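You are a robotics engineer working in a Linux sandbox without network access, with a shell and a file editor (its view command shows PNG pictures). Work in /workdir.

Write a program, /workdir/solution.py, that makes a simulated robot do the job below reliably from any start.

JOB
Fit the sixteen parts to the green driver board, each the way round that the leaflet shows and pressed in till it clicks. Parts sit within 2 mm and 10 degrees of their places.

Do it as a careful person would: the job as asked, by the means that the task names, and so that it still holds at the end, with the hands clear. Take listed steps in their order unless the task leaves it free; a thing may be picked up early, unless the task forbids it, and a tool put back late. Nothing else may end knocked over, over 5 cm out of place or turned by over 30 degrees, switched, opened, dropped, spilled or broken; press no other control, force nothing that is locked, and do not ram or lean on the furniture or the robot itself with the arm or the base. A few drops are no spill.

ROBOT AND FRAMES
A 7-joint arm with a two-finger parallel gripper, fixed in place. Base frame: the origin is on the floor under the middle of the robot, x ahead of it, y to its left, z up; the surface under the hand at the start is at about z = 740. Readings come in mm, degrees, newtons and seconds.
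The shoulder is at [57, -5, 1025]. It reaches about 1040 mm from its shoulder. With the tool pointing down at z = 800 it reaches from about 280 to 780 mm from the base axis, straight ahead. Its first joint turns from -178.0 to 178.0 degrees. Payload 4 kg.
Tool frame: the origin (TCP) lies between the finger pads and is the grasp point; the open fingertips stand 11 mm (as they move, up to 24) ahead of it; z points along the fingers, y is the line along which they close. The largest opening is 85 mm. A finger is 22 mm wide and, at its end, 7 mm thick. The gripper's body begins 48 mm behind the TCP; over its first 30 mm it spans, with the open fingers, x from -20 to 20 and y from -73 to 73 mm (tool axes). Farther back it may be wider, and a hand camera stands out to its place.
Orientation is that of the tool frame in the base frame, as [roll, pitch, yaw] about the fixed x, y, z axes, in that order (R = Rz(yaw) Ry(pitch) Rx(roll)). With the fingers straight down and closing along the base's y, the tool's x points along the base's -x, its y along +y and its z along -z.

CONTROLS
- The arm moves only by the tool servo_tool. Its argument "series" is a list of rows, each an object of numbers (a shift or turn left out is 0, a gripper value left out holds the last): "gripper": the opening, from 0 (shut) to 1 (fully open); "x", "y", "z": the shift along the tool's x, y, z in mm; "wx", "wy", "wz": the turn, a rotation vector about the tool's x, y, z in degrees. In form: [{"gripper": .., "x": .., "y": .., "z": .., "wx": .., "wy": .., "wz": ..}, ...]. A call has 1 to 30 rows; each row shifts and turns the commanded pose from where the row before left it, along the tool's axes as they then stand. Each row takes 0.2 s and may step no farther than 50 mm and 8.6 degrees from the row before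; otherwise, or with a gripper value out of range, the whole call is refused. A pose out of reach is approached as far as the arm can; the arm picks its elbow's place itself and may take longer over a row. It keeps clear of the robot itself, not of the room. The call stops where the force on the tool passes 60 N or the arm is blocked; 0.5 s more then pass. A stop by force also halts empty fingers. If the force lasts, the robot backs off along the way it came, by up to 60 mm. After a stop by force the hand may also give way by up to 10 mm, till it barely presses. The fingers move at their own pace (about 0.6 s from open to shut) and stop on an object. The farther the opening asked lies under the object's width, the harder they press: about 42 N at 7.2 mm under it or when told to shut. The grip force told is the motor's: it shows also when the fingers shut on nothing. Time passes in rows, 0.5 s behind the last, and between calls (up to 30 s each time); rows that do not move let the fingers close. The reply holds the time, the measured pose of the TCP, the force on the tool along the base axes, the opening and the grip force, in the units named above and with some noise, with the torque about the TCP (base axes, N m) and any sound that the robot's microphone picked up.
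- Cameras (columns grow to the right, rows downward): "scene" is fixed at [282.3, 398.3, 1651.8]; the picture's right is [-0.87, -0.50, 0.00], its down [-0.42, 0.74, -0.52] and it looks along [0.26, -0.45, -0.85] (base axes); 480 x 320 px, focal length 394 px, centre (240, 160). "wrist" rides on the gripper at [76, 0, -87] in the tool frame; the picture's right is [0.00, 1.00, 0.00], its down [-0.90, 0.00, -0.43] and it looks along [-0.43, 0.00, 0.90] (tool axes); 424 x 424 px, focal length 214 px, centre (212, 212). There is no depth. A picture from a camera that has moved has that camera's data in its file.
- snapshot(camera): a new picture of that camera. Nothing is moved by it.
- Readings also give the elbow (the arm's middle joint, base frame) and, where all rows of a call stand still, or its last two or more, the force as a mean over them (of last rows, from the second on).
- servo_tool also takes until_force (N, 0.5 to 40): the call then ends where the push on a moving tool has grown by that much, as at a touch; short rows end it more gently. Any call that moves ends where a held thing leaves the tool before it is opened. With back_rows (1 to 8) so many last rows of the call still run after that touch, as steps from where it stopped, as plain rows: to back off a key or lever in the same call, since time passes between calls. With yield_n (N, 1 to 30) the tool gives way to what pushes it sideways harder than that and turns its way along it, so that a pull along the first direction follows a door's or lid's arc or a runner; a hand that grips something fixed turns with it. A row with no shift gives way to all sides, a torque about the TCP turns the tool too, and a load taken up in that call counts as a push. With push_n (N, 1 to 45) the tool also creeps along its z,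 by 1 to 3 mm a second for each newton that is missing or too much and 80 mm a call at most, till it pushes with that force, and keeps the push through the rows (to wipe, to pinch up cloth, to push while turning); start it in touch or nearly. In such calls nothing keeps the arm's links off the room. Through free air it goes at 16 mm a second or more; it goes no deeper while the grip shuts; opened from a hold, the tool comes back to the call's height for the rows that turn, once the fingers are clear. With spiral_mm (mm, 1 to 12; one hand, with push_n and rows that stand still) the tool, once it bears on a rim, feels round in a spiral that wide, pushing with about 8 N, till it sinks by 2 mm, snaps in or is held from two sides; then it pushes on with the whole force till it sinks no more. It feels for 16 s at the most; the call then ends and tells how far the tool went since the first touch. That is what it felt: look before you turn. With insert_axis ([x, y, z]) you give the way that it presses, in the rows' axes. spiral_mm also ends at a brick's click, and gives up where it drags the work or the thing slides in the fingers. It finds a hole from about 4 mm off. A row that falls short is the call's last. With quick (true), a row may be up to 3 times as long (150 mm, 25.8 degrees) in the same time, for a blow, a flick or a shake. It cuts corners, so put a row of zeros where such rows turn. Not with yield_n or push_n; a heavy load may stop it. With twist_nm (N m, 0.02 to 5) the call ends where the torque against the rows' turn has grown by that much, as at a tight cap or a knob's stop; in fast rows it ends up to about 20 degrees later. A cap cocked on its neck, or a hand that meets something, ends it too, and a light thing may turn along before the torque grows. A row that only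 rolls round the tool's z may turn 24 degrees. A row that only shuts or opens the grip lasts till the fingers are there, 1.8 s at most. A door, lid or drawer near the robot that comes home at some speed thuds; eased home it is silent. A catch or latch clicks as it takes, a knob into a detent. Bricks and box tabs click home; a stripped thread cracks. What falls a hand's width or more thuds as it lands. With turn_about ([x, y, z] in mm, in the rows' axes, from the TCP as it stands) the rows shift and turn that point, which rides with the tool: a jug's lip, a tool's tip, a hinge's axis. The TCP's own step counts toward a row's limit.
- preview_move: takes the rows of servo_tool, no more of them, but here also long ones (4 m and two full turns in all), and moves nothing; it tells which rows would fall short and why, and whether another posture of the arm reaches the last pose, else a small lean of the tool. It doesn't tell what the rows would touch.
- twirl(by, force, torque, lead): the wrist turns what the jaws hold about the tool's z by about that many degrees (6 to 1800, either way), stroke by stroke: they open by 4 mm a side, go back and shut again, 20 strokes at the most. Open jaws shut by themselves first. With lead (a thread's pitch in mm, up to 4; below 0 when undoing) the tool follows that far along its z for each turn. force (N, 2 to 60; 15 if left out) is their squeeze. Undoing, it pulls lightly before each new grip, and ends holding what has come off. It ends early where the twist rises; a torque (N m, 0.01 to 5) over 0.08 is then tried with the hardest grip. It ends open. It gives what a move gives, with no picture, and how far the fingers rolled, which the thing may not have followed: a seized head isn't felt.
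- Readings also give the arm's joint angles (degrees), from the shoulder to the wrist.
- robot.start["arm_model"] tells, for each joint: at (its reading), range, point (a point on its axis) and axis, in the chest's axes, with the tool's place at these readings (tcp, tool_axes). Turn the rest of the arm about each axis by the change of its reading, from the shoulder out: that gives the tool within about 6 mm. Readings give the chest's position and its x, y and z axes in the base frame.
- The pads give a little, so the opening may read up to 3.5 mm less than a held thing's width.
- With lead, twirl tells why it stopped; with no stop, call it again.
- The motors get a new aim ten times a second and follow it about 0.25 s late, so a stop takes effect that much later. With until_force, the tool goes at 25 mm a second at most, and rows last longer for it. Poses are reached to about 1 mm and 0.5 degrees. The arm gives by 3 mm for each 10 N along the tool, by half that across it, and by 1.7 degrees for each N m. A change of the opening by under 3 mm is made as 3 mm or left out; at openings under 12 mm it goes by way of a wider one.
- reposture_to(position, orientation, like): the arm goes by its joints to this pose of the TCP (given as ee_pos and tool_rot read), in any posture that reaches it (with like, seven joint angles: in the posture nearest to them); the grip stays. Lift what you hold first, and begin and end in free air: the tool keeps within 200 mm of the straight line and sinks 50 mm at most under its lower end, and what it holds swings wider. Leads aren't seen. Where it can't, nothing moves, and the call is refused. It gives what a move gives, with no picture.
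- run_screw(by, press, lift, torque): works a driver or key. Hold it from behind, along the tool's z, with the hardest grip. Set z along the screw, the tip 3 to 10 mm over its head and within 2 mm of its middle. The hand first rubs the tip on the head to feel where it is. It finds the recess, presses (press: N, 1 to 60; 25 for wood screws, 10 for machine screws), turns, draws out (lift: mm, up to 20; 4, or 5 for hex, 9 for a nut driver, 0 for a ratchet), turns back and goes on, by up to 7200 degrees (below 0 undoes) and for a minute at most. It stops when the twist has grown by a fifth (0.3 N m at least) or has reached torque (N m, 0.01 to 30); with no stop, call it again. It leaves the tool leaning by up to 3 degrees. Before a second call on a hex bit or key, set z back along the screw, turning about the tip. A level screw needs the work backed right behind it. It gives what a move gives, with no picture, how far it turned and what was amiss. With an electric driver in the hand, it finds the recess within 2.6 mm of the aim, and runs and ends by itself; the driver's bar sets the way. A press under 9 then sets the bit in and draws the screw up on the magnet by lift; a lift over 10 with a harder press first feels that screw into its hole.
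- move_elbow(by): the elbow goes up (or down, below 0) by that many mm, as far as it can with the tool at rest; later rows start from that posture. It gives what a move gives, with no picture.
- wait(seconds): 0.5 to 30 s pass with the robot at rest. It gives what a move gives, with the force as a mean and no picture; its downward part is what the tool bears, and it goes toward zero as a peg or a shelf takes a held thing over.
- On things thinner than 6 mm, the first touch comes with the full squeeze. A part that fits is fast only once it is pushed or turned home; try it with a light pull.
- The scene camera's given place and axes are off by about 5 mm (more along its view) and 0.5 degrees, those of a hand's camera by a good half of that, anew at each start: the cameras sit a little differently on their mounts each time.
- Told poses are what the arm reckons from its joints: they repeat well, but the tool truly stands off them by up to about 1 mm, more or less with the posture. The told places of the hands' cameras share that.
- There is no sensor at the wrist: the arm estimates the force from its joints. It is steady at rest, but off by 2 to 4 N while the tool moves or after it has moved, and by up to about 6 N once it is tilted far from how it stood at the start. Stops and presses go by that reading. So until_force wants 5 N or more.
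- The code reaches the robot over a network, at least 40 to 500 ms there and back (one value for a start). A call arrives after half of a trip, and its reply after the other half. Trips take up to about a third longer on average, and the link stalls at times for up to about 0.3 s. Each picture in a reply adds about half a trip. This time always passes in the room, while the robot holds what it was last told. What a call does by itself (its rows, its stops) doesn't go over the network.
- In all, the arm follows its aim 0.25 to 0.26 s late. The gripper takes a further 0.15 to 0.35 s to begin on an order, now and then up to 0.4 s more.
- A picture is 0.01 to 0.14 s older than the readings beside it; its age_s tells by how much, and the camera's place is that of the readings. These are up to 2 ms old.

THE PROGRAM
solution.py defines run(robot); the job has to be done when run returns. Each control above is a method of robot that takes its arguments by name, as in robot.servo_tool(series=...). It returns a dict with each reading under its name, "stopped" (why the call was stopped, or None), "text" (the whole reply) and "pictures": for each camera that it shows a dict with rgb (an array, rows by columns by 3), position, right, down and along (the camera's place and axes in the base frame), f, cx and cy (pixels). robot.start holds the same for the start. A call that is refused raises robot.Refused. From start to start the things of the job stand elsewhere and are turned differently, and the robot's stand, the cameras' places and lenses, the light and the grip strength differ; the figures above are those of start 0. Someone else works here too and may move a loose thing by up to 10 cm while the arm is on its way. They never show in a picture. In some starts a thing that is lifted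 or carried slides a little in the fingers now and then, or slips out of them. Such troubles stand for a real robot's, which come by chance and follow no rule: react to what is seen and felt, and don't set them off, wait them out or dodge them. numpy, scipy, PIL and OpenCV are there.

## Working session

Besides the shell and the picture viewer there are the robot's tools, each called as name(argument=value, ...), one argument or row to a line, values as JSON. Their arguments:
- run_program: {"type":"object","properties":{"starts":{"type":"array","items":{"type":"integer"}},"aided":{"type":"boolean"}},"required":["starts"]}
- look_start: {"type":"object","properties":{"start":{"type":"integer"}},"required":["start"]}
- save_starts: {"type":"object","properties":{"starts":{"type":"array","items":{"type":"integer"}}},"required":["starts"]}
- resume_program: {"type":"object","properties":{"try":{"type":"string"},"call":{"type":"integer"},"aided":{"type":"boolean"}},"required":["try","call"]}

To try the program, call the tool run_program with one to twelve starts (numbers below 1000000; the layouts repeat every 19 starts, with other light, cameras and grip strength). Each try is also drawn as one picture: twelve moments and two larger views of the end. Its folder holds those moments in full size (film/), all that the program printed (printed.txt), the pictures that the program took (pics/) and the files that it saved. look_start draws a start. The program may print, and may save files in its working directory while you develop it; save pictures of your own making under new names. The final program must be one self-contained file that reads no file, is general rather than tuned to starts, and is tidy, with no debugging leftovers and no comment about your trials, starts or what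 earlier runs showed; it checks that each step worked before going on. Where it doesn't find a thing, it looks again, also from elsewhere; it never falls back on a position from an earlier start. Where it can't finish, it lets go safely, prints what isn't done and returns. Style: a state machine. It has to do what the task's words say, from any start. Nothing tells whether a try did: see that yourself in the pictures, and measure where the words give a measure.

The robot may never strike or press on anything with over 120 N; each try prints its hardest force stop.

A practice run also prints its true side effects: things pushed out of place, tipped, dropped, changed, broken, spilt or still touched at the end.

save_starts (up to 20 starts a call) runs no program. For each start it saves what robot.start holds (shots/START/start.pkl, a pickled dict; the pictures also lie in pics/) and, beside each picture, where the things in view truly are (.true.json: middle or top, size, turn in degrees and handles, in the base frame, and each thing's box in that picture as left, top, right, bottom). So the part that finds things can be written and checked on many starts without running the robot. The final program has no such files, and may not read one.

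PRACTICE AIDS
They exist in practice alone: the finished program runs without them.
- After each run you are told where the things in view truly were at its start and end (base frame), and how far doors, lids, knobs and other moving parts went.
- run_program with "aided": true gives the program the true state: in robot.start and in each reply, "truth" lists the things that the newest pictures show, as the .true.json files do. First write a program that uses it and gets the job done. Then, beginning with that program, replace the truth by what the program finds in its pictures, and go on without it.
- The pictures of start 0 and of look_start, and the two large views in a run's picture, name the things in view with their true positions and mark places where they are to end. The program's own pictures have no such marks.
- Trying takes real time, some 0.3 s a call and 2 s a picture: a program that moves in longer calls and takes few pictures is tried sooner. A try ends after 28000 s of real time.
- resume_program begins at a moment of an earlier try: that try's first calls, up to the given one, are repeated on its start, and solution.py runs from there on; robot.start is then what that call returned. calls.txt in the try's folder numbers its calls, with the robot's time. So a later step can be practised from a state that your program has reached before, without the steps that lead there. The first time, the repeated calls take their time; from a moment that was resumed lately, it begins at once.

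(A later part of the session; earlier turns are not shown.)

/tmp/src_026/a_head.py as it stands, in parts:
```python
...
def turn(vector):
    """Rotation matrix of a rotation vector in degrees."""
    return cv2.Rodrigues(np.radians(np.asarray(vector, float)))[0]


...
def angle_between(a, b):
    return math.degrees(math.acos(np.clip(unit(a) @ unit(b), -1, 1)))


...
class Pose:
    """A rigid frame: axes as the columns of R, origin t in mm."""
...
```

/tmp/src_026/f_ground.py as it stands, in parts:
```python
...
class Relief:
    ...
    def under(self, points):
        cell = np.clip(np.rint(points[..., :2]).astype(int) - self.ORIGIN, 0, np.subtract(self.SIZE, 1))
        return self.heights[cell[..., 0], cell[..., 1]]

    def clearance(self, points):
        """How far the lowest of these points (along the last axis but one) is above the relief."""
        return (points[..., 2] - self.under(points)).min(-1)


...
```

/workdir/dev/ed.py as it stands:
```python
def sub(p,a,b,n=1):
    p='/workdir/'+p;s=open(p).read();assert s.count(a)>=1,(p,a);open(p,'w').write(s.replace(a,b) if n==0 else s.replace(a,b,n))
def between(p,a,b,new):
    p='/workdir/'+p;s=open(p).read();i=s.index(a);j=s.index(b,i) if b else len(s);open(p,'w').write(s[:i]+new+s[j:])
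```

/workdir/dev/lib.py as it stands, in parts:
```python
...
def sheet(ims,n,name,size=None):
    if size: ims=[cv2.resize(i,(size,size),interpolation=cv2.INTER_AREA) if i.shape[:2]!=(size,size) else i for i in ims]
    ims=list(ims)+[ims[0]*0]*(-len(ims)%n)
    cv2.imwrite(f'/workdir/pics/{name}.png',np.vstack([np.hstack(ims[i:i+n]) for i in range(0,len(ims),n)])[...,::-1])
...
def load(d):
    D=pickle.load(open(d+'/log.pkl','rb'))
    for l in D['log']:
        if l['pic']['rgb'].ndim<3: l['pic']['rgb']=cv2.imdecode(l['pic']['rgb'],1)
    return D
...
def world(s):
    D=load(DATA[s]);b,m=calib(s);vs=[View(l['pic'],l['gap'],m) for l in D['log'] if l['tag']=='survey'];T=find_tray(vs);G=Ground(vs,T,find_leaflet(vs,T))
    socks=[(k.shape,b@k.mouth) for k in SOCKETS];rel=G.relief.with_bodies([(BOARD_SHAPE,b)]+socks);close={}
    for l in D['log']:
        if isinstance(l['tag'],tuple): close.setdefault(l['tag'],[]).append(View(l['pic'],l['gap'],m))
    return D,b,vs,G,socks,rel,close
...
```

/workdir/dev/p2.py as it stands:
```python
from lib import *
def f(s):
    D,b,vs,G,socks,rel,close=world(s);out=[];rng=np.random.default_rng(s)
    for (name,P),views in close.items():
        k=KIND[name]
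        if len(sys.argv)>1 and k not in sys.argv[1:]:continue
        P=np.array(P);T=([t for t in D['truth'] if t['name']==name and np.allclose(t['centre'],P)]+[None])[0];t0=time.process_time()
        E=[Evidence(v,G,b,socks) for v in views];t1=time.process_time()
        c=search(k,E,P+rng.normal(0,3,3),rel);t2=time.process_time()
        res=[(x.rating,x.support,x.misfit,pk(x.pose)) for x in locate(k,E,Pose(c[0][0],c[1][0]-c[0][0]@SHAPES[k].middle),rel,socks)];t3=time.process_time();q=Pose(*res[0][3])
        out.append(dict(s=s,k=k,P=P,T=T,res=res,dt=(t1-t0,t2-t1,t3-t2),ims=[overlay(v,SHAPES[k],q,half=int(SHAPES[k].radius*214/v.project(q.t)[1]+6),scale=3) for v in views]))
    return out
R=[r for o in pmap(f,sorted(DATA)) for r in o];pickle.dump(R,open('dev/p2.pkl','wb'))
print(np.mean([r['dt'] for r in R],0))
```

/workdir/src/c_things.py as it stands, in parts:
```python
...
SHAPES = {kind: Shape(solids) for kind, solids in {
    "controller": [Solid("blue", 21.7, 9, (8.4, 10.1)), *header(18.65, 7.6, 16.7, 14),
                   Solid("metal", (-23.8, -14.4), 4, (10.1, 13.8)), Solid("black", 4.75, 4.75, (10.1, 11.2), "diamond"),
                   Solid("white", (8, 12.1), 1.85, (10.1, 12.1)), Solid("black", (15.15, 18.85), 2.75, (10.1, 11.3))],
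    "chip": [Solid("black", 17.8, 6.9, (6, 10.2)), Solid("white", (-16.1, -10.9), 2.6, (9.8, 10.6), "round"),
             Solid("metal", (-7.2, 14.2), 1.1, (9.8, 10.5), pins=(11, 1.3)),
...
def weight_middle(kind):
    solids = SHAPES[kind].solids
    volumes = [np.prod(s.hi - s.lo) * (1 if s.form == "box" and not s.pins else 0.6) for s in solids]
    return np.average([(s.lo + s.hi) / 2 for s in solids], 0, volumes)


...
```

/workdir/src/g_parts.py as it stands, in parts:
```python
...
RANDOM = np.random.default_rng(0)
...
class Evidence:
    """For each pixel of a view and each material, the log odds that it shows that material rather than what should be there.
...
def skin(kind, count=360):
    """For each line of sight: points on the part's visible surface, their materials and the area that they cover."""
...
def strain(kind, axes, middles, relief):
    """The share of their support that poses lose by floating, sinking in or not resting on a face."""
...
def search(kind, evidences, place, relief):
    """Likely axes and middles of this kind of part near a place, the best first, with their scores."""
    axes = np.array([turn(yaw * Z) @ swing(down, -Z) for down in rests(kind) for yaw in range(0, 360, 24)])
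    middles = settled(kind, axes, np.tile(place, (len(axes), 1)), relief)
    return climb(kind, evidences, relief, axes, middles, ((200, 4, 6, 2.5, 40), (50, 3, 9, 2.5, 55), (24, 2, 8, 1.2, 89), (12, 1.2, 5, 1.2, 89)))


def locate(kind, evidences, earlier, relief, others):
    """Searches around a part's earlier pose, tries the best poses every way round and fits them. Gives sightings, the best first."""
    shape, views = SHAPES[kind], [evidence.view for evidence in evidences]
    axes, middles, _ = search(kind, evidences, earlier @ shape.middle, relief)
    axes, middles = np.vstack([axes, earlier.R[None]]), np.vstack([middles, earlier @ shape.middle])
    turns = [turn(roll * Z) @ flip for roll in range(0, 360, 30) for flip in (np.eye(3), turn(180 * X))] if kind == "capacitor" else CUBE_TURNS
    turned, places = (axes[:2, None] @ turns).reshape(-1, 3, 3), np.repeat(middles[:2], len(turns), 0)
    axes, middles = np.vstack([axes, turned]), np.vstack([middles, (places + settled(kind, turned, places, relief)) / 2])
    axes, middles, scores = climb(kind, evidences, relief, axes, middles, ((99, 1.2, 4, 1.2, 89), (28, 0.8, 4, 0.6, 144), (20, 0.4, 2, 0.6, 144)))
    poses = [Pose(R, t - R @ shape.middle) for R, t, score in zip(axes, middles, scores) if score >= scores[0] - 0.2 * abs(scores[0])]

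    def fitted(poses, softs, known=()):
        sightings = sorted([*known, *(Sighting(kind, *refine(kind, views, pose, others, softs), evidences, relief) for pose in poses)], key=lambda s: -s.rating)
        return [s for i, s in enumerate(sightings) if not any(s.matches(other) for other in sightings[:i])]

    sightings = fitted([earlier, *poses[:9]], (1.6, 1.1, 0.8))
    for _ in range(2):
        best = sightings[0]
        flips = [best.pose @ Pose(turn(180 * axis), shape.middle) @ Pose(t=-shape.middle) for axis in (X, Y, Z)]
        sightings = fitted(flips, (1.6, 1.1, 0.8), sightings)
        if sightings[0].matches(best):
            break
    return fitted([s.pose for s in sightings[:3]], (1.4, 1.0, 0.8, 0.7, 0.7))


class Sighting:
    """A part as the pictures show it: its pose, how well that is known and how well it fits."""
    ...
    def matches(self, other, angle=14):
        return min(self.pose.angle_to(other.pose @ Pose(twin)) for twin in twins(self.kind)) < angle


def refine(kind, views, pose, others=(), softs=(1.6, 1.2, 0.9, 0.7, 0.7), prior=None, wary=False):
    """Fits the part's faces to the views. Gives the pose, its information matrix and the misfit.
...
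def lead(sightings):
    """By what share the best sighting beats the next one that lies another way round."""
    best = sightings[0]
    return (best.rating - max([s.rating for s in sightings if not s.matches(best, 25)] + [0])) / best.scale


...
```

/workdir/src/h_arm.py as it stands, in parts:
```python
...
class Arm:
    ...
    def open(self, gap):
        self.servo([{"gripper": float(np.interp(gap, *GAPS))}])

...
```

View /workdir/pics/a.png

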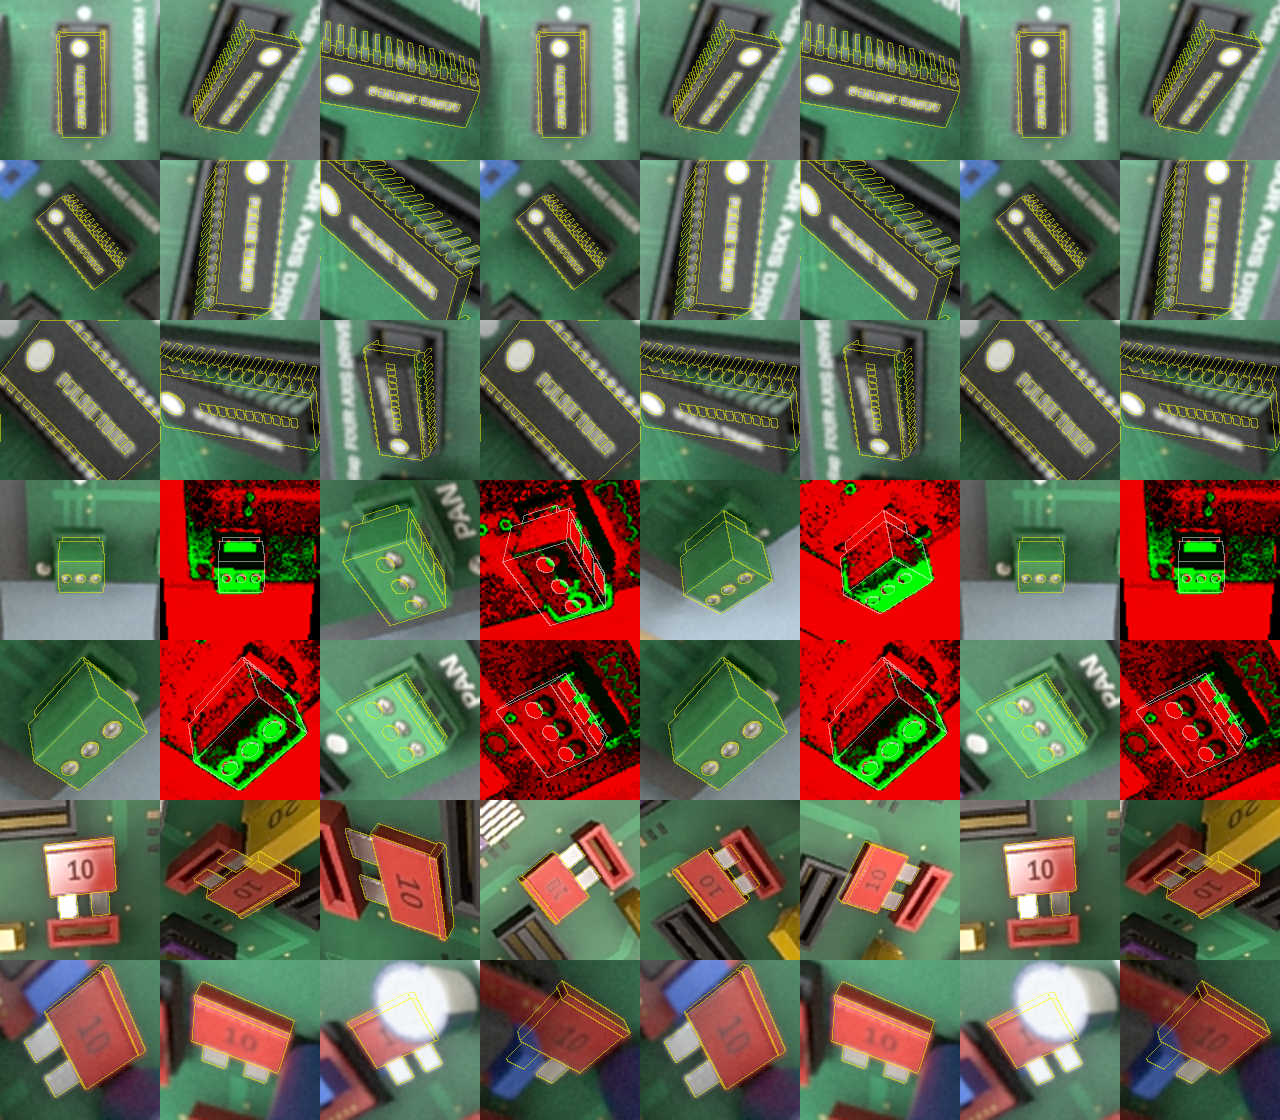

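```bash
cd /workdir && for th in 0.0002 0.00004; do sed -i -E "s#likely\[:, on_board\] / [0-9.]+#likely[:, on_board] / $th#" src/g_parts.py; echo == $th; python3 dev/s2.py chip plug capacitor "yellow fuse"; python3 dev/s1.py | grep -A1 "truth\|TRUE" | grep -v "^--" | head -13; done
```

```text
== 0.0002
chip 5 spot 3 false 0 located 4.0 &real 4.0 true real 5.0 sup [0.18 0.38] mis [0.38 0.48] so [0.51 0.94]
capaci 6 spot 4 false 1 located 4.0 &real 2.0 true real 4.0 sup [-0.02  0.57] mis [0.37 0.46] so [0.8  0.97]
plug 18 spot 12 false 2 located 1.0 &real 1.0 true real 15.0 sup [-0.57  0.17] mis [0.19 0.35] so [0.93 0.99]
yellow 6 spot 0 false 2 located 3.0 &real 3.0 true real 3.0 sup [-0.72 -0.1 ] mis [0.27 0.37] so [0.98 1.  ]
('028_start12', 172) chip [165, 168, 172] truth [473.0, -60.0, 779.0] tilt 23
     [473.53 -59.61 778.95] tilt22 sup129 mis0.30 rat70 so0.84 real1 lead0.16
('028_start12', 189) chip [182, 185, 189] truth [471.0, -64.0, 779.0] tilt 24
     [471.98 -63.59 779.  ] tilt23 sup17 mis0.27 rat-32 so0.65 real1 lead-0.07
('028_start12', 201) chip [193, 197, 201] truth [471.0, -64.0, 779.0] tilt 24
     [471.66 -63.37 777.16] tilt17 sup93 mis0.50 rat-17 so0.61 real1 lead-0.04
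('028_start3', 607) plug [597, 600, 607] truth [735.0, 89.0, 780.0] tilt 2
     [735.17  89.5  780.5 ] tilt3 sup133 mis0.14 rat144 so0.98 real1 lead0.27
   TRUE [734.43  87.77 782.04] sup98 mis0.28 rat59 [317, -205, 1]
('028_start3', 614) plug [610, 614] truth [735.0, 89.0, 780.0] tilt 2
     [734.95  89.52 780.66] tilt2 sup6 mis0.15 rat15 so0.99 real1 lead0.05
   TRUE [734.12  87.42 783.31] sup-35 mis0.39 rat-99 [14, -158]
('028_start14', 1020) red fuse [1000, 1004, 1008, 1011, 1015, 1019] truth [520.0, 85.0, 765.0] tilt 88
== 0.00004
chip 5 spot 4 false 0 located 4.0 &real 4.0 true real 5.0 sup [0.24 0.41] mis [0.38 0.48] so [0.51 0.94]
capaci 6 spot 4 false 1 located 4.0 &real 4.0 true real 4.0 sup [0.03 0.62] mis [0.37 0.46] so [0.8  0.97]
plug 18 spot 14 false 1 located 0.0 &real 0.0 true real 15.0 sup [-0.36  0.2 ] mis [0.19 0.35] so [0.93 0.99]
yellow 6 spot 2 false 2 located 3.0 &real 3.0 true real 3.0 sup [-0.71 -0.04] mis [0.27 0.37] so [0.98 1.  ]
('028_start12', 172) chip [165, 168, 172] truth [473.0, -60.0, 779.0] tilt 23
     [473.52 -59.61 778.95] tilt22 sup152 mis0.30 rat92 so0.84 real1 lead0.21
('028_start12', 189) chip [182, 185, 189] truth [471.0, -64.0, 779.0] tilt 24
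     [471.98 -63.59 779.  ] tilt23 sup43 mis0.27 rat-6 so0.65 real1 lead-0.01
('028_start12', 201) chip [193, 197, 201] truth [471.0, -64.0, 779.0] tilt 24
     [472.08 -63.57 778.83] tilt23 sup135 mis0.30 rat76 so0.69 real1 lead0.17
('028_start3', 607) plug [597, 600, 607] truth [735.0, 89.0, 780.0] tilt 2
     [737.04  91.72 779.89] tilt87 sup172 mis0.49 rat88 so0.88 real1 lead0.02
   TRUE [734.43  87.77 782.04] sup136 mis0.28 rat97 [318, -159, 71]
('028_start3', 614) plug [610, 614] truth [735.0, 89.0, 780.0] tilt 2
     [734.95  89.52 780.66] tilt2 sup64 mis0.15 rat73 so0.99 real1 lead0.13
   TRUE [734.12  87.42 783.31] sup19 mis0.39 rat-45 [63, -90]
('028_start14', 1020) red fuse [1000, 1004, 1008, 1011, 1015, 1019] truth [520.0, 85.0, 765.0] tilt 88
```

```bash
cd /workdir && python3 - <<'E'
exec(open('dev/ed.py').read())
p='src/g_parts.py'
sub(p,"/ 0.00004 + 0.01), 0))","/ 5e-5 + 0.01), 0))")
sub(p,"""    poses = [Pose(R, t - R @ shape.middle) for R, t, score in zip(axes, middles, scores) if score >= scores[0] - 0.2 * abs(scores[0])]
""","""    area = skin(kind)[2].mean()
    poses = [Pose(R, t - R @ shape.middle) for R, t, score in zip(axes, middles, scores) if score >= scores[0] - 0.2 * max(scores[0], area)]
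""")
sub(p,"""    sightings = fitted([earlier, *poses[:9]], (1.6, 1.1, 0.8))
""","""    faint = scores[0] < 0.5 * area
    sightings = fitted([earlier, *poses[:20 if faint else 9]], (2.6, 2, 1.6, 1.1, 0.8)[0 if faint else 2:])
""")
sub(p,"""    return (best.rating - max([s.rating for s in sightings if not s.matches(best, 25)] + [0])) / best.scale""",
"""    return min([(best.rating - s.rating) / best.scale for s in sightings if not s.matches(best, 25)], default=1)""")
E
python3 dev/s2.py chip plug capacitor "yellow fuse"; python3 dev/s1.py | grep -A1 "truth" | grep -v "^--" | head -13; (time python3 dev/p2.py) 2>&1 | grep -v "^$\|user\|sys"; python3 dev/p3.py
```

```text
chip 5 spot 3 false 0 located 4.0 &real 4.0 true real 5.0 sup [0.23 0.41] mis [0.38 0.48] so [0.51 0.94]
capaci 6 spot 4 false 1 located 4.0 &real 4.0 true real 4.0 sup [0.02 0.61] mis [0.37 0.46] so [0.8  0.97]
plug 18 spot 12 false 3 located 2.0 &real 2.0 true real 15.0 sup [-0.39  0.2 ] mis [0.19 0.35] so [0.93 0.99]
yellow 6 spot 1 false 3 located 3.0 &real 2.0 true real 3.0 sup [-0.72 -0.04] mis [0.27 0.37] so [0.98 1.  ]
('028_start12', 172) chip [165, 168, 172] truth [473.0, -60.0, 779.0] tilt 23
     [473.52 -59.61 778.96] tilt22 sup146 mis0.30 rat86 so0.84 real1 lead0.25
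('028_start12', 189) chip [182, 185, 189] truth [471.0, -64.0, 779.0] tilt 24
     [471.96 -63.58 779.01] tilt23 sup40 mis0.27 rat-9 so0.64 real1 lead0.25
('028_start12', 201) chip [193, 197, 201] truth [471.0, -64.0, 779.0] tilt 24
     [472.1  -63.58 778.83] tilt23 sup132 mis0.30 rat73 so0.69 real1 lead0.19
('028_start3', 607) plug [597, 600, 607] truth [735.0, 89.0, 780.0] tilt 2
     [735.84  90.8  781.15] tilt94 sup169 mis0.49 rat86 so0.84 real1 lead0.01
('028_start3', 614) plug [610, 614] truth [735.0, 89.0, 780.0] tilt 2
     [734.95  89.52 780.65] tilt2 sup57 mis0.15 rat66 so0.99 real1 lead0.11
('028_start14', 1020) red fuse [1000, 1004, 1008, 1011, 1015, 1019] truth [520.0, 85.0, 765.0] tilt 88
     [520.35  84.69 765.93] tilt88 sup379 mis0.46 rat287 so0.98 real1 lead0.89
('028_start12', 1118) red fuse [1108, 1111, 1114, 1118] truth [508.0, 23.0, 768.0] tilt 87
[0.29 0.06 0.32]
real	1m57.065s
19 power module [49.15 22.96  0.02] tilt 0 0 -1 [[1478.68, 1509.52, 0.19], [579.47, 755.51, 0.47], [-58.05, 202.09, 0.77]]
21 driver [-38.67   9.16  -0.13] tilt 92 0 27 [[-242.19, -155.17, 0.53], [-248.13, -154.77, 0.51], [-254.91, -167.44, 0.44]]
24 power module [-2.12 -0.67 -3.64] tilt 2 0 0 [[1043.68, 1374.66, 0.42], [508.19, 735.77, 0.58], [18.74, 329.1, 0.82]]
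24 chip [-1.25 -1.49 -3.53] tilt 2 0 0 [[875.74, 958.44, 0.24], [728.91, 942.91, 0.44], [622.99, 885.47, 0.62]]
25 power module [19.09 14.02  6.11] tilt 124 0 -38 [[-1017.92, -945.46, 0.16], [-1027.15, -968.86, 0.19], [-1129.38, -1038.17, 0.22]]
28 chip [-0.94 -0.31 -4.96] tilt 1 0 0 [[944.66, 1113.05, 0.27], [834.08, 1083.93, 0.43], [665.72, 979.59, 0.67]]
30 capacitor [-1.78 -5.64 -0.54] tilt 89 90 0 [[695.81, 655.99, 0.13], [684.94, 653.16, 0.13], [658.46, 627.45, 0.13]]
30 red fuse [-0.03 -4.87 -4.63] tilt 53 134 0 [[430.62, 475.67, 0.25], [417.29, 474.19, 0.28], [383.85, 426.89, 0.25]]
30 plug [-0.16  5.52 -2.15] tilt 161 0 -140 [[-525.02, -595.35, 0.03], [-553.91, -605.81, 0.06], [-571.08, -645.9, 0.02]]
32 chip [ 0.12 -1.51  0.87] tilt 6 13 0 [[580.49, 786.84, 0.53], [567.27, 786.71, 0.55], [536.2, 802.55, 0.7]]
32 plug [ -1.76 -16.82   6.72] tilt 84 0 -96 [[773.21, 849.66, 0.25], [635.61, 824.73, 0.44]]
red fu 18 sd [0.7  0.58 0.59 1.24 0.  ] z 0.5 score [465. 660.] gain 20.0 mis [0.14 0.26] margin [0.2  0.26 0.56]
relay 38 sd [0.68 0.55 0.69 0.65 0.51] z -0.4 score [1255. 1517.] gain 29.0 mis [0.15 0.26] margin [0.27 0.39 0.88]
capaci 18 sd [0.67 0.66 0.56 0.69 0.  ] z 0.0 score [523. 715.] gain 11.0 mis [0.15 0.24] margin [0.   0.06 0.1 ]
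contro 19 sd [0.52 0.63 0.59 0.72 0.29] z -0.2 score [ 865. 1186.] gain -130.0 mis [0.27 0.46] margin [0.32 0.41 0.47]
driver 74 sd [0.54 0.6  0.75 0.83 0.7 ] z 0.2 score [184. 403.] gain -39.0 mis [0.25 0.45] margin [0.02 0.66 1.  ]
plug 73 sd [0.53 0.67 0.67 0.77 0.68] z 0.2 score [549. 688.] gain 39.0 mis [0.12 0.28] margin [0.   0.07 0.17]
chip 16 sd [0.52 0.78 0.78 1.76 0.35] z 0.2 score [635. 920.] gain -49.0 mis [0.22 0.31] margin [0.   0.06 0.18]
power  16 sd [0.62 0.49 0.72 0.67 0.34] z -0.3 score [1086. 1299.] gain -101.0 mis [0.24 0.44] margin [0.51 0.52 0.56]
yellow 2 sd [0.41 0.34 0.7  2.07 0.  ] z -0.8 score [518. 532.] gain -45.0 mis [0.24 0.29] margin [0.26 0.31 0.5 ]
```

```bash
cd /workdir && cp dev/p2.pkl /tmp/p2_new.pkl && mkdir -p /tmp/old && cp /tmp/lib_old.py /tmp/old/lib.py && cp dev/p2.py dev/p3.py /tmp/old/ && python3 /tmp/old/p2.py && python3 /tmp/old/p3.py | cut -c1-150; cp dev/p2.pkl /tmp/p2_old.pkl; python3 dev/p9.py
```

```text
[0.3  0.06 0.33]
19 power module [ 20.66 -33.16  11.73] tilt 86 0 132 [[-664.28, -805.85, 0.34], [-732.98, -865.18, 0.33]]
21 driver [-39.48   8.03  -0.16] tilt 150 0 -166 [[-120.36, -169.97, 0.51], [-124.75, -165.48, 0.57], [-138.91, -189.79, 0.5]]
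24 power module [-2.48 -0.72 -4.39] tilt 2 0 0 [[1097.01, 1386.6, 0.4], [541.29, 742.32, 0.58], [222.46, 347.33, 0.83]]
24 chip [-1.25 -1.5  -3.57] tilt 2 0 0 [[879.58, 954.44, 0.23], [752.52, 943.36, 0.43], [642.78, 864.37, 0.62]]
25 power module [15.54 15.98  8.01] tilt 123 0 -40 [[-801.67, -884.9, 0.17], [-846.05, -907.53, 0.19], [-945.32, -1033.31, 0.19]]
28 chip [-0.97 -0.24 -5.  ] tilt 1 0 0 [[953.56, 1116.14, 0.28], [860.05, 1084.6, 0.44], [730.2, 1019.63, 0.57]]
30 capacitor [-1.79 -5.64 -0.55] tilt 89 90 0 [[692.45, 652.16, 0.13], [692.17, 661.64, 0.14], [632.02, 610.55, 0.14]]
30 plug [6.95 0.21 3.44] tilt 21 0 152 [[-632.28, -588.53, 0.08], [-731.05, -623.69, 0.06], [-772.88, -642.38, 0.06]]
32 plug [ -2.48 -21.63   6.92] tilt 89 0 85 [[941.91, 857.19, 0.11], [774.24, 845.38, 0.25], [711.45, 779.42, 0.25]]
red fu 19 sd [0.68 0.56 0.62 1.26 0.  ] z 0.4 score [460. 661.] gain 21.0 mis [0.14 0.26] margin [0.12 0.21 0.49]
relay 38 sd [0.69 0.55 0.73 0.61 0.42] z -0.4 score [1228. 1526.] gain 34.0 mis [0.15 0.26] margin [0.27 0.35 0.83]
capaci 18 sd [0.7  0.65 0.55 0.78 0.  ] z 0.0 score [513. 720.] gain 11.0 mis [0.15 0.25] margin [0.01 0.04 0.1 ]
contro 19 sd [0.53 0.62 0.57 0.64 0.29] z -0.2 score [ 893. 1191.] gain -120.0 mis [0.27 0.46] margin [0.29 0.4  0.43]
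driver 74 sd [0.53 0.6  0.74 0.77 0.7 ] z 0.2 score [202. 407.] gain -36.0 mis [0.25 0.46] margin [0.03 0.63 0.94]
plug 73 sd [0.53 0.67 0.67 0.77 0.68] z 0.2 score [548. 690.] gain 41.0 mis [0.12 0.28] margin [0.01 0.07 0.16]
chip 17 sd [0.55 0.76 0.77 1.88 0.37] z 0.2 score [613. 912.] gain -53.0 mis [0.24 0.54] margin [0.05 0.06 0.16]
power  16 sd [0.6  0.5  0.63 0.9  0.34] z -0.2 score [1053. 1301.] gain -94.0 mis [0.24 0.44] margin [0.49 0.5  0.54]
yellow 2 sd [0.41 0.34 0.69 2.05 0.  ] z -0.8 score [523. 534.] gain -42.0 mis [0.24 0.29] margin [0.25 0.3  0.46]
20 0 4.1
19 0 4.1
22 0 2.3
21 0 2.7
24 0 2.4
23 0 2.7 FALSE plug [716. 228. 763.] 1.31 so0.97
25 0 2.6
26 0 2.8
27 0 2.8
28 1 4.5 MISS driver [516. 462. 759.] FALSE driver [801. 544. 749.] 0.69 so0.89
29 0 3.0
30 0 2.9
31 0 2.9
32 1 4.6
33 0 2.8
34 0 3.0
35 0 2.8
36 0 2.7
37 0 2.8
controller [1.34 2.85] [1.45 1.67 1.92] [0.94 0.94 0.98]
chip [1.6  3.87] [1.08 1.57 2.05] [0.79 0.89 0.94]
capacitor [1.05 6.92] [1.19 1.38 1.64] [0.89 0.93 0.96]
power module [1.31 2.7 ] [1.31 1.59 1.71] [0.97 0.97 0.99]
driver [0.92 3.2 ] [0.34 0.71 1.11] [0.81 0.97 0.99]
plug [1.49 7.97] [1.02 1.33 1.61] [0.45 0.92 0.98]
relay [1.3  9.76] [0.41 1.3  1.7 ] [0.7  0.97 0.99]
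yellow fuse [ 5.26 13.36] [1.78 2.17 2.52] [0.85 0.93 0.97]
red fuse [0.98 3.92] [1.36 1.97 2.46] [0.83 0.88 0.95]
```

```bash
cd /workdir && cat > /tmp/t1.py <<'E'
exec(open('/workdir/dev/lib.py').read())
O=pickle.load(open('/tmp/p2_old.pkl','rb'));N=pickle.load(open('/tmp/p2_new.pkl','rb'));ims=[]
for o,n in zip(O,N):
    if (o['s'],o['k']) in((30,'red fuse'),(32,'chip')):
        D,b,vs,G,socks,rel,close=world(o['s']);k=o['k'];views=[v for (nm,P),v in close.items() if np.allclose(P,o['P'])][0];E=[Evidence(v,G,b,socks) for v in views]
        for r in(o,n):
            q=Pose(*r['res'][0][3]);S=Sighting(k,*refine(k,views,q,socks,(0.8,0.7)),E,rel);c=q@weight_middle(k)
            print(k,S.middle,int(S.support),S.misfit,int(S.rating),strain(k,q.R[None],S.middle[None],rel),c[2]-rel.under(c),rel.clearance(q@SHAPES[k].tips));ims+=[cv2.resize(i,(200,200)) for i in (r['ims']*3)[:3]]
        for i in range(6):
            c=search(k,E,o['P']+RANDOM.normal(0,3,3),rel);r=locate(k,E,Pose(c[0][0],c[1][0]-c[0][0]@SHAPES[k].middle),rel,socks);print('   ',int(angle_between(r[0].pose.R[:,2],Z)),round(r[0].misfit,2),round(lead(r),2),end='')
        print()
sheet(ims,6,'a')
E
python3 /tmp/t1.py
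```

```text
red fuse [ 702.89 -256.09  757.42] 474 0.165968490143617 473 [0.01] 6.441112820424678 0.07128309800748411
red fuse [ 702.94 -260.96  753.35] 480 0.2533009201288223 432 [0.02] 6.1166241034845825 -1.717409845012412
    51 0.25 0.03    64 0.26 0.15    133 0.17 0.19    132 0.17 0.14    130 0.22 0.06    133 0.17 0.14
chip [668.45 307.14 756.5 ] 775 0.5107013682524363 576 [0.02] 9.673470992400212 -1.6069340977418278
chip [668.09 306.48 756.86] 786 0.5232995847860972 581 [0.01] 10.395601428466648 -1.4576396376252205
    12 0.48 0.11    14 0.47 0.06    14 0.47 0.07    12 0.49 0.02    14 0.46 0.05    14 0.47 0.06
```

View /workdir/pics/a.png

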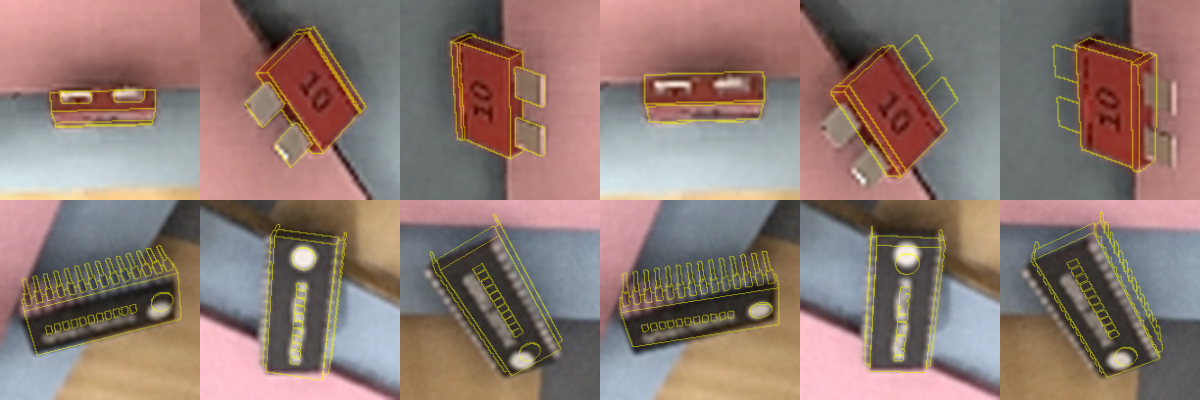

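```bash
cd /workdir && python3 - <<'E'
exec(open('dev/ed.py').read())
p='src/g_parts.py'
sub(p,"""    turned, places = (axes[:2, None] @ turns).reshape(-1, 3, 3), np.repeat(middles[:2], len(turns), 0)
""","""    turned, core = (axes[:2, None] @ turns).reshape(-1, 3, 3), weight_middle(kind)
    places = np.repeat(middles[:2] + axes[:2] @ (core - shape.middle), len(turns), 0) - turned @ (core - shape.middle)
""")
sub(p,"Pose(turn(180 * axis), shape.middle) @ Pose(t=-shape.middle) for axis","Pose(turn(180 * axis), core) @ Pose(t=-core) for axis")
E
python3 /tmp/t1.py; python3 dev/s2.py chip plug capacitor "yellow fuse"; python3 dev/p2.py; python3 dev/p3.py | cut -c1-150
```

```text
red fuse [ 702.89 -256.09  757.42] 474 0.165968490143617 473 [0.01] 6.441112820424678 0.07128309800748411
red fuse [ 702.94 -260.96  753.35] 480 0.2533009201288223 432 [0.02] 6.1166241034845825 -1.717409845012412
    133 0.17 0.11    64 0.26 0.08    133 0.17 0.17    133 0.17 0.16    59 0.27 0.01    133 0.17 0.17
chip [668.45 307.14 756.5 ] 775 0.5107013682524363 576 [0.02] 9.673470992400212 -1.6069340977418278
chip [668.09 306.48 756.86] 786 0.5232995847860972 581 [0.01] 10.395601428466648 -1.4576396376252205
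    12 0.48 0.11    14 0.46 0.07    14 0.47 0.06    14 0.44 0.07    14 0.47 0.05    12 0.48 0.09
chip 5 spot 4 false 0 located 4.0 &real 4.0 true real 5.0 sup [0.23 0.41] mis [0.38 0.48] so [0.51 0.94]
capaci 6 spot 4 false 1 located 4.0 &real 4.0 true real 4.0 sup [0.02 0.61] mis [0.37 0.46] so [0.8  0.97]
plug 18 spot 13 false 2 located 1.0 &real 1.0 true real 15.0 sup [-0.39  0.2 ] mis [0.19 0.35] so [0.93 0.99]
yellow 6 spot 0 false 4 located 2.0 &real 2.0 true real 3.0 sup [-0.72 -0.04] mis [0.27 0.37] so [0.98 1.  ]
[0.29 0.06 0.32]
19 power module [49.15 22.96  0.02] tilt 0 0 -1 [[1478.68, 1509.52, 0.19], [562.29, 734.76, 0.47], [-120.83, 129.09, 0.76]]
21 driver [-37.89   8.37  -1.28] tilt 94 0 -42 [[-247.88, -169.81, 0.42], [-252.33, -165.56, 0.42], [-255.23, -167.3, 0.53]]
24 power module [-2.12 -0.67 -3.64] tilt 2 0 0 [[1043.68, 1374.66, 0.42], [435.04, 658.62, 0.57], [24.33, 333.77, 0.84]]
24 chip [-1.25 -1.49 -3.53] tilt 2 0 0 [[875.39, 957.16, 0.24], [728.75, 942.17, 0.43], [602.36, 856.16, 0.62]]
25 power module [ 8.96 26.02  9.23] tilt 61 0 -41 [[-916.6, -937.7, 0.13], [-958.5, -935.21, 0.12], [-1094.39, -1055.85, 0.14]]
25 driver [-0.18 -0.69 -0.42] tilt 11 21 4 [[270.98, 345.96, 0.44], [-117.75, -7.91, 0.68], [-136.33, -26.22, 0.61]]
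28 chip [-0.95 -0.31 -4.96] tilt 1 0 0 [[942.74, 1112.75, 0.28], [830.49, 1082.78, 0.44], [631.44, 927.5, 0.68]]
30 capacitor [-1.76 -5.67 -0.55] tilt 89 90 0 [[697.98, 657.06, 0.13], [688.28, 656.22, 0.13], [649.35, 617.12, 0.13]]
30 red fuse [ 0.16 -4.68 -5.29] tilt 63 134 0 [[420.95, 469.87, 0.26], [419.71, 467.16, 0.26], [355.09, 410.18, 0.3]]
30 plug [-1.57  2.05 -1.08] tilt 161 0 -136 [[-543.04, -613.64, 0.03], [-550.35, -623.32, 0.02]]
32 plug [ -2.47 -21.48   6.9 ] tilt 89 0 85 [[900.34, 860.64, 0.13], [770.24, 846.92, 0.25]]
red fu 18 sd [0.7  0.58 0.59 1.27 0.  ] z 0.5 score [465. 660.] gain 21.0 mis [0.14 0.26] margin [0.2  0.22 0.32]
relay 38 sd [0.68 0.55 0.7  0.61 0.42] z -0.4 score [1215. 1517.] gain 31.0 mis [0.15 0.26] margin [0.25 0.34 0.85]
capaci 18 sd [0.67 0.64 0.52 0.51 0.  ] z -0.0 score [527. 718.] gain 10.0 mis [0.15 0.24] margin [0.01 0.02 0.1 ]
contro 19 sd [0.53 0.62 0.57 0.65 0.29] z -0.2 score [ 864. 1187.] gain -130.0 mis [0.27 0.46] margin [0.35 0.45 0.52]
driver 73 sd [0.54 0.6  0.75 0.83 0.71] z 0.2 score [185. 406.] gain -39.0 mis [0.25 0.45] margin [0.03 0.59 0.92]
plug 73 sd [0.54 0.67 0.67 0.76 0.68] z 0.2 score [548. 689.] gain 39.0 mis [0.12 0.28] margin [0.01 0.08 0.17]
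chip 17 sd [0.52 0.76 0.81 1.86 0.36] z 0.2 score [576. 908.] gain -60.0 mis [0.24 0.51] margin [0.   0.04 0.18]
power  16 sd [0.61 0.5  0.68 0.74 0.34] z -0.2 score [1050. 1298.] gain -102.0 mis [0.24 0.44] margin [0.51 0.53 0.56]
yellow 2 sd [0.41 0.34 0.69 2.06 0.  ] z -0.8 score [518. 532.] gain -44.0 mis [0.24 0.29] margin [0.22 0.23 0.27]
```

```bash
cd /workdir && ls && wc -l src/*.py dev/trace.py && cat dev/build.sh && cat dev/trace.py
```

```text
bak
dev
dump.py
pics
runs
shots
solution.py
src
start0
    82 src/a_head.py
   129 src/b_shape.py
    95 src/c_things.py
   201 src/d_fit.py
   188 src/e_board.py
   120 src/f_ground.py
   357 src/g_parts.py
   293 src/h_arm.py
   267 src/i_grasp.py
   573 src/j_job.py
    88 dev/trace.py
  2393 total
#!/bin/bash
# usage: build.sh [final | extra python lines]
cd /workdir
if [ "$1" = final ]; then cat src/*.py > solution.py; else cat src/*.py dev/trace.py > solution.py; printf '%s\n' "$@" >> solution.py; fi
python3 -c "import ast;ast.parse(open('solution.py').read())" && wc -l solution.py


# ======== development trace
import pickle, time, traceback, sys
LOG=open('x.txt','w');np.set_printoptions(precision=1,suppress=True,linewidth=200)
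def say(*a): print(*a,file=LOG,flush=True)
class Spy:
    def __init__(s,r): s.r,s.start,s.Refused,s.n,s.pics=r,r.start,r.Refused,globals().get('CALL0',0),0
    def __getattr__(s,name):
        def f(**k):
            try: o=getattr(s.r,name)(**k)
            except s.Refused as e: say('    REFUSED',name,str(e)[:90]);raise
            s.n+=1
            if name=='snapshot':
                s.pics+=1;s.truth=o.get('truth')
                if o.get('heard'): say('    #%d snap heard'%s.n,o['heard'])
                return o
            if name=='preview_move': s.text=o['text'];return o
            st=(o['stopped'] or '').replace('; the commanded pose is now the measured one','').replace('the force on the tool changed by as much as was asked','TOUCH').split('; the comm')[0]
            if (st or o.get('heard') or name=='reposture_to') and 'push_n' not in k: say('    #%d'%s.n,name[:5],{a:b for a,b in k.items() if a in('push_n','spiral_mm')} or '',np.array(o['ee_pos']),'F',np.array(o['force']),'gap',o['finger_gap'],st,o.get('heard') or '')
            s.last=o;return o
        return f
EV=[]
def P(p): return (p.R,p.t)
def wrap(owner,name,after):
    f=owner[name] if isinstance(owner,dict) else getattr(owner,name)
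    def g(*a,**k):
        r=f(*a,**k);after(r,*a,**k);return r
    owner.__setitem__(name,g) if isinstance(owner,dict) else setattr(owner,name,g)
G=globals()
def tl(R): return '%+d'%(angle_between(R[:,2],-Z)*np.sign(R[2,0]+1e-6))
def _look(v,arm): v.n=arm.robot.n;v.force=arm.reply['force'];EV.append(('view',v.n,arm.gap,P(arm.mount),arm.robot.truth,v.told.t))
wrap(Arm,'look',_look)
def _study(r,job,part,views):
    if r: b=r[0];say('   study',part.kind,len(views),b.middle,'tilt%d'%angle_between(b.pose.R[:,2],Z),'sup%d mis%.2f lead%.2f so%.2f'%(b.support,b.misfit,lead(r),b.stands_out()));EV.append(('study',[v.n for v in views],b.kind,P(b.pose)))
wrap(Job,'study',_study)
def _inhand(h,kind,view,hold,others,jarred):
    m=SHAPES[kind].middle
    say('   #%d hand'%view.n,h@m-hold@m,turn_of(h.R@hold.R.T),'gap',view.gap);EV.append(('hand',view.n,kind,P(view.tool@h),P(hold)))
wrap(G,'in_hand',_inhand)
def _fb(r,views,board,softs,*a,**k):
    if views: EV.append(('board',[v.n for v in views],P(r[0]),P(board),r[2]))
    say('   board',len(views),r[0].t-board.t,turn_of(r[0].R@board.R.T),'mis%.2f'%r[2])
wrap(G,'fit_board',_fb)
def _ab(r,views,board,socket,*a):
    EV.append(('local',[v.n for v in views],P(r[0]),P(board),r[1]))
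    say('      local',r[0]@socket.mouth.t-board@socket.mouth.t,turn_of(r[0].R@board.R.T),'n%d mis%.2f'%(len(r[1]),np.median(r[1] or [0])))
wrap(G,'adjust_board',_ab)
def _obs(r,job):
    if not r: t=job.arm.measured();o=job.offset(t@job.hold,job.local);say('      offset',o.t,turn_of(o.R));EV.append(('offset',job.arm.robot.n,job.socket.kind,P(o),job.misses,P(job.local@Pose(job.twin,job.socket.mouth.t)),P(t)))
wrap(Job,'observe',_obs)
def _bear(r,job,force,*a):
    arm=job.arm;tip='tip%.1f'%job.tipped.angle_to(job.local) if job.tipped is not job.local else ''
    if job.hold: o=job.offset(arm.measured()@job.hold,job.tipped);d=(o.t[:2],'depth %.1f/%.1f'%(-o.t[2],-job.offset(arm.measured()@job.gripped,job.tipped).t[2]),turn_of(o.R))
    else: d=('height %.1f'%sys._getframe(2).f_locals['height'](),)
    say('    #%d bear'%arm.robot.n,force,*d,'F',job.tipped.R.T@arm.reply['force'],'g%.1f'%arm.gap,tip,arm.reply.get('heard') or '',(arm.reply['stopped'] or '')[:40])
wrap(Job,'bear',_bear)
wrap(Plan,'first_grasp',lambda r,pl,pose,*a:say('   grasp',r and ('%.1f w%.1f s%.1f tilt%s'%(r[0],r[2],r[3],tl((pose@r[1]).R)))))
wrap(G,'rough_grasp',lambda r,part,*a:say('   rough',r and ('%.1f w%.1f tilt%s'%(r[0],r[2],tl((part.pose@r[1]).R)))))
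wrap(Plan,'staging',lambda r,pl,hold,*a:say('   staging %.1f'%r[0],r[1] and (r[1].t,'down',-r[1].R[2],tl((r[1]@hold.inv()).R))))
wrap(G,'spot_parts',lambda r,*a:r and say('   spotted',[(p.kind[:6],p.middle.round().astype(int).tolist()) for p in r]))
wrap(Arm,'can_follow',lambda r,arm,poses:r or say('   cannot',arm.aim.t,tl(arm.aim.R),np.array(arm.reply['joint angles']),'->',poses[-1].t,tl(poses[-1].R),arm.robot.text[17:90]))
_S=Sighting.__init__
def _sight(s,*a):
    _S(s,*a);who=sys._getframe(1).f_code.co_name
    if who in('pick','verify'):
        j=sys._getframe(1).f_locals['self'];EV.append((who,[v.n for v in s.views],s.kind,P(s.pose)))
        say('   #%d seen'%s.views[-1].n,*((s.middle-j.part.middle,) if who=='pick' else (j.offset(s.pose,j.board).t,turn_of(j.offset(s.pose,j.board).R))),'sup%d mis%.2f'%(s.support,s.misfit))
Sighting.__init__=_sight
def light(p): return p and (p.kind,P(p.pose),p.support,p.misfit)
def run(robot):
    spy=Spy(robot);job=Job(spy);state=job.survey;t0=time.time();STATES={}
    if G.get('PROFILE'): import cProfile;prof=cProfile.Profile(time.process_time);prof.enable()
    if 'RESTORE' in G: state=RESTORE(job)
    try:
        while state:
            if state.__name__=='choose':
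                STATES[spy.n]=dict(board=P(job.board),mount=P(job.arm.mount),aim=P(job.arm.aim),loose=[light(p) for p in job.loose],fitted={SOCKETS.index(s):P(p) for s,p in job.fitted.items()},
                    tray=P(job.ground.tray),leaflet=P(job.ground.leaflet));STATES['ground']=(job.ground.open,job.ground.relief.heights.astype('i2'))
            say('#%d t%d %s'%(spy.n,job.arm.reply['t'],state.__name__.upper()),(job.socket.kind,SOCKETS.index(job.socket)) if state.__name__ in('inspect','seek') else '')
            state=state()
            if 'HOOK' in G: state=HOOK(job,state)
            if time.time()-t0>G.get('BUDGET',3000) and state and state.__name__ in('choose','inspect','seek','survey'): say('OUT OF TIME');state=job.leave
            pickle.dump((EV,STATES),open('ev.pkl','wb'))
    except Exception: say(traceback.format_exc());print(traceback.format_exc()[-600:])
    if G.get('PROFILE'): prof.disable();prof.dump_stats('prof.out')
    import resource;print('MB',resource.getrusage(0).ru_maxrss//1024,end=' ')
    print('fitted',len(job.fitted),'calls',spy.n,'pics',spy.pics,'real %d cpu %d sim %d'%(time.time()-t0,time.process_time(),job.arm.reply['t']),'fails',{SOCKETS.index(k[1]):v for k,v in job.tries.items() if isinstance(k,tuple) and k[0]=='failures' and v})
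```

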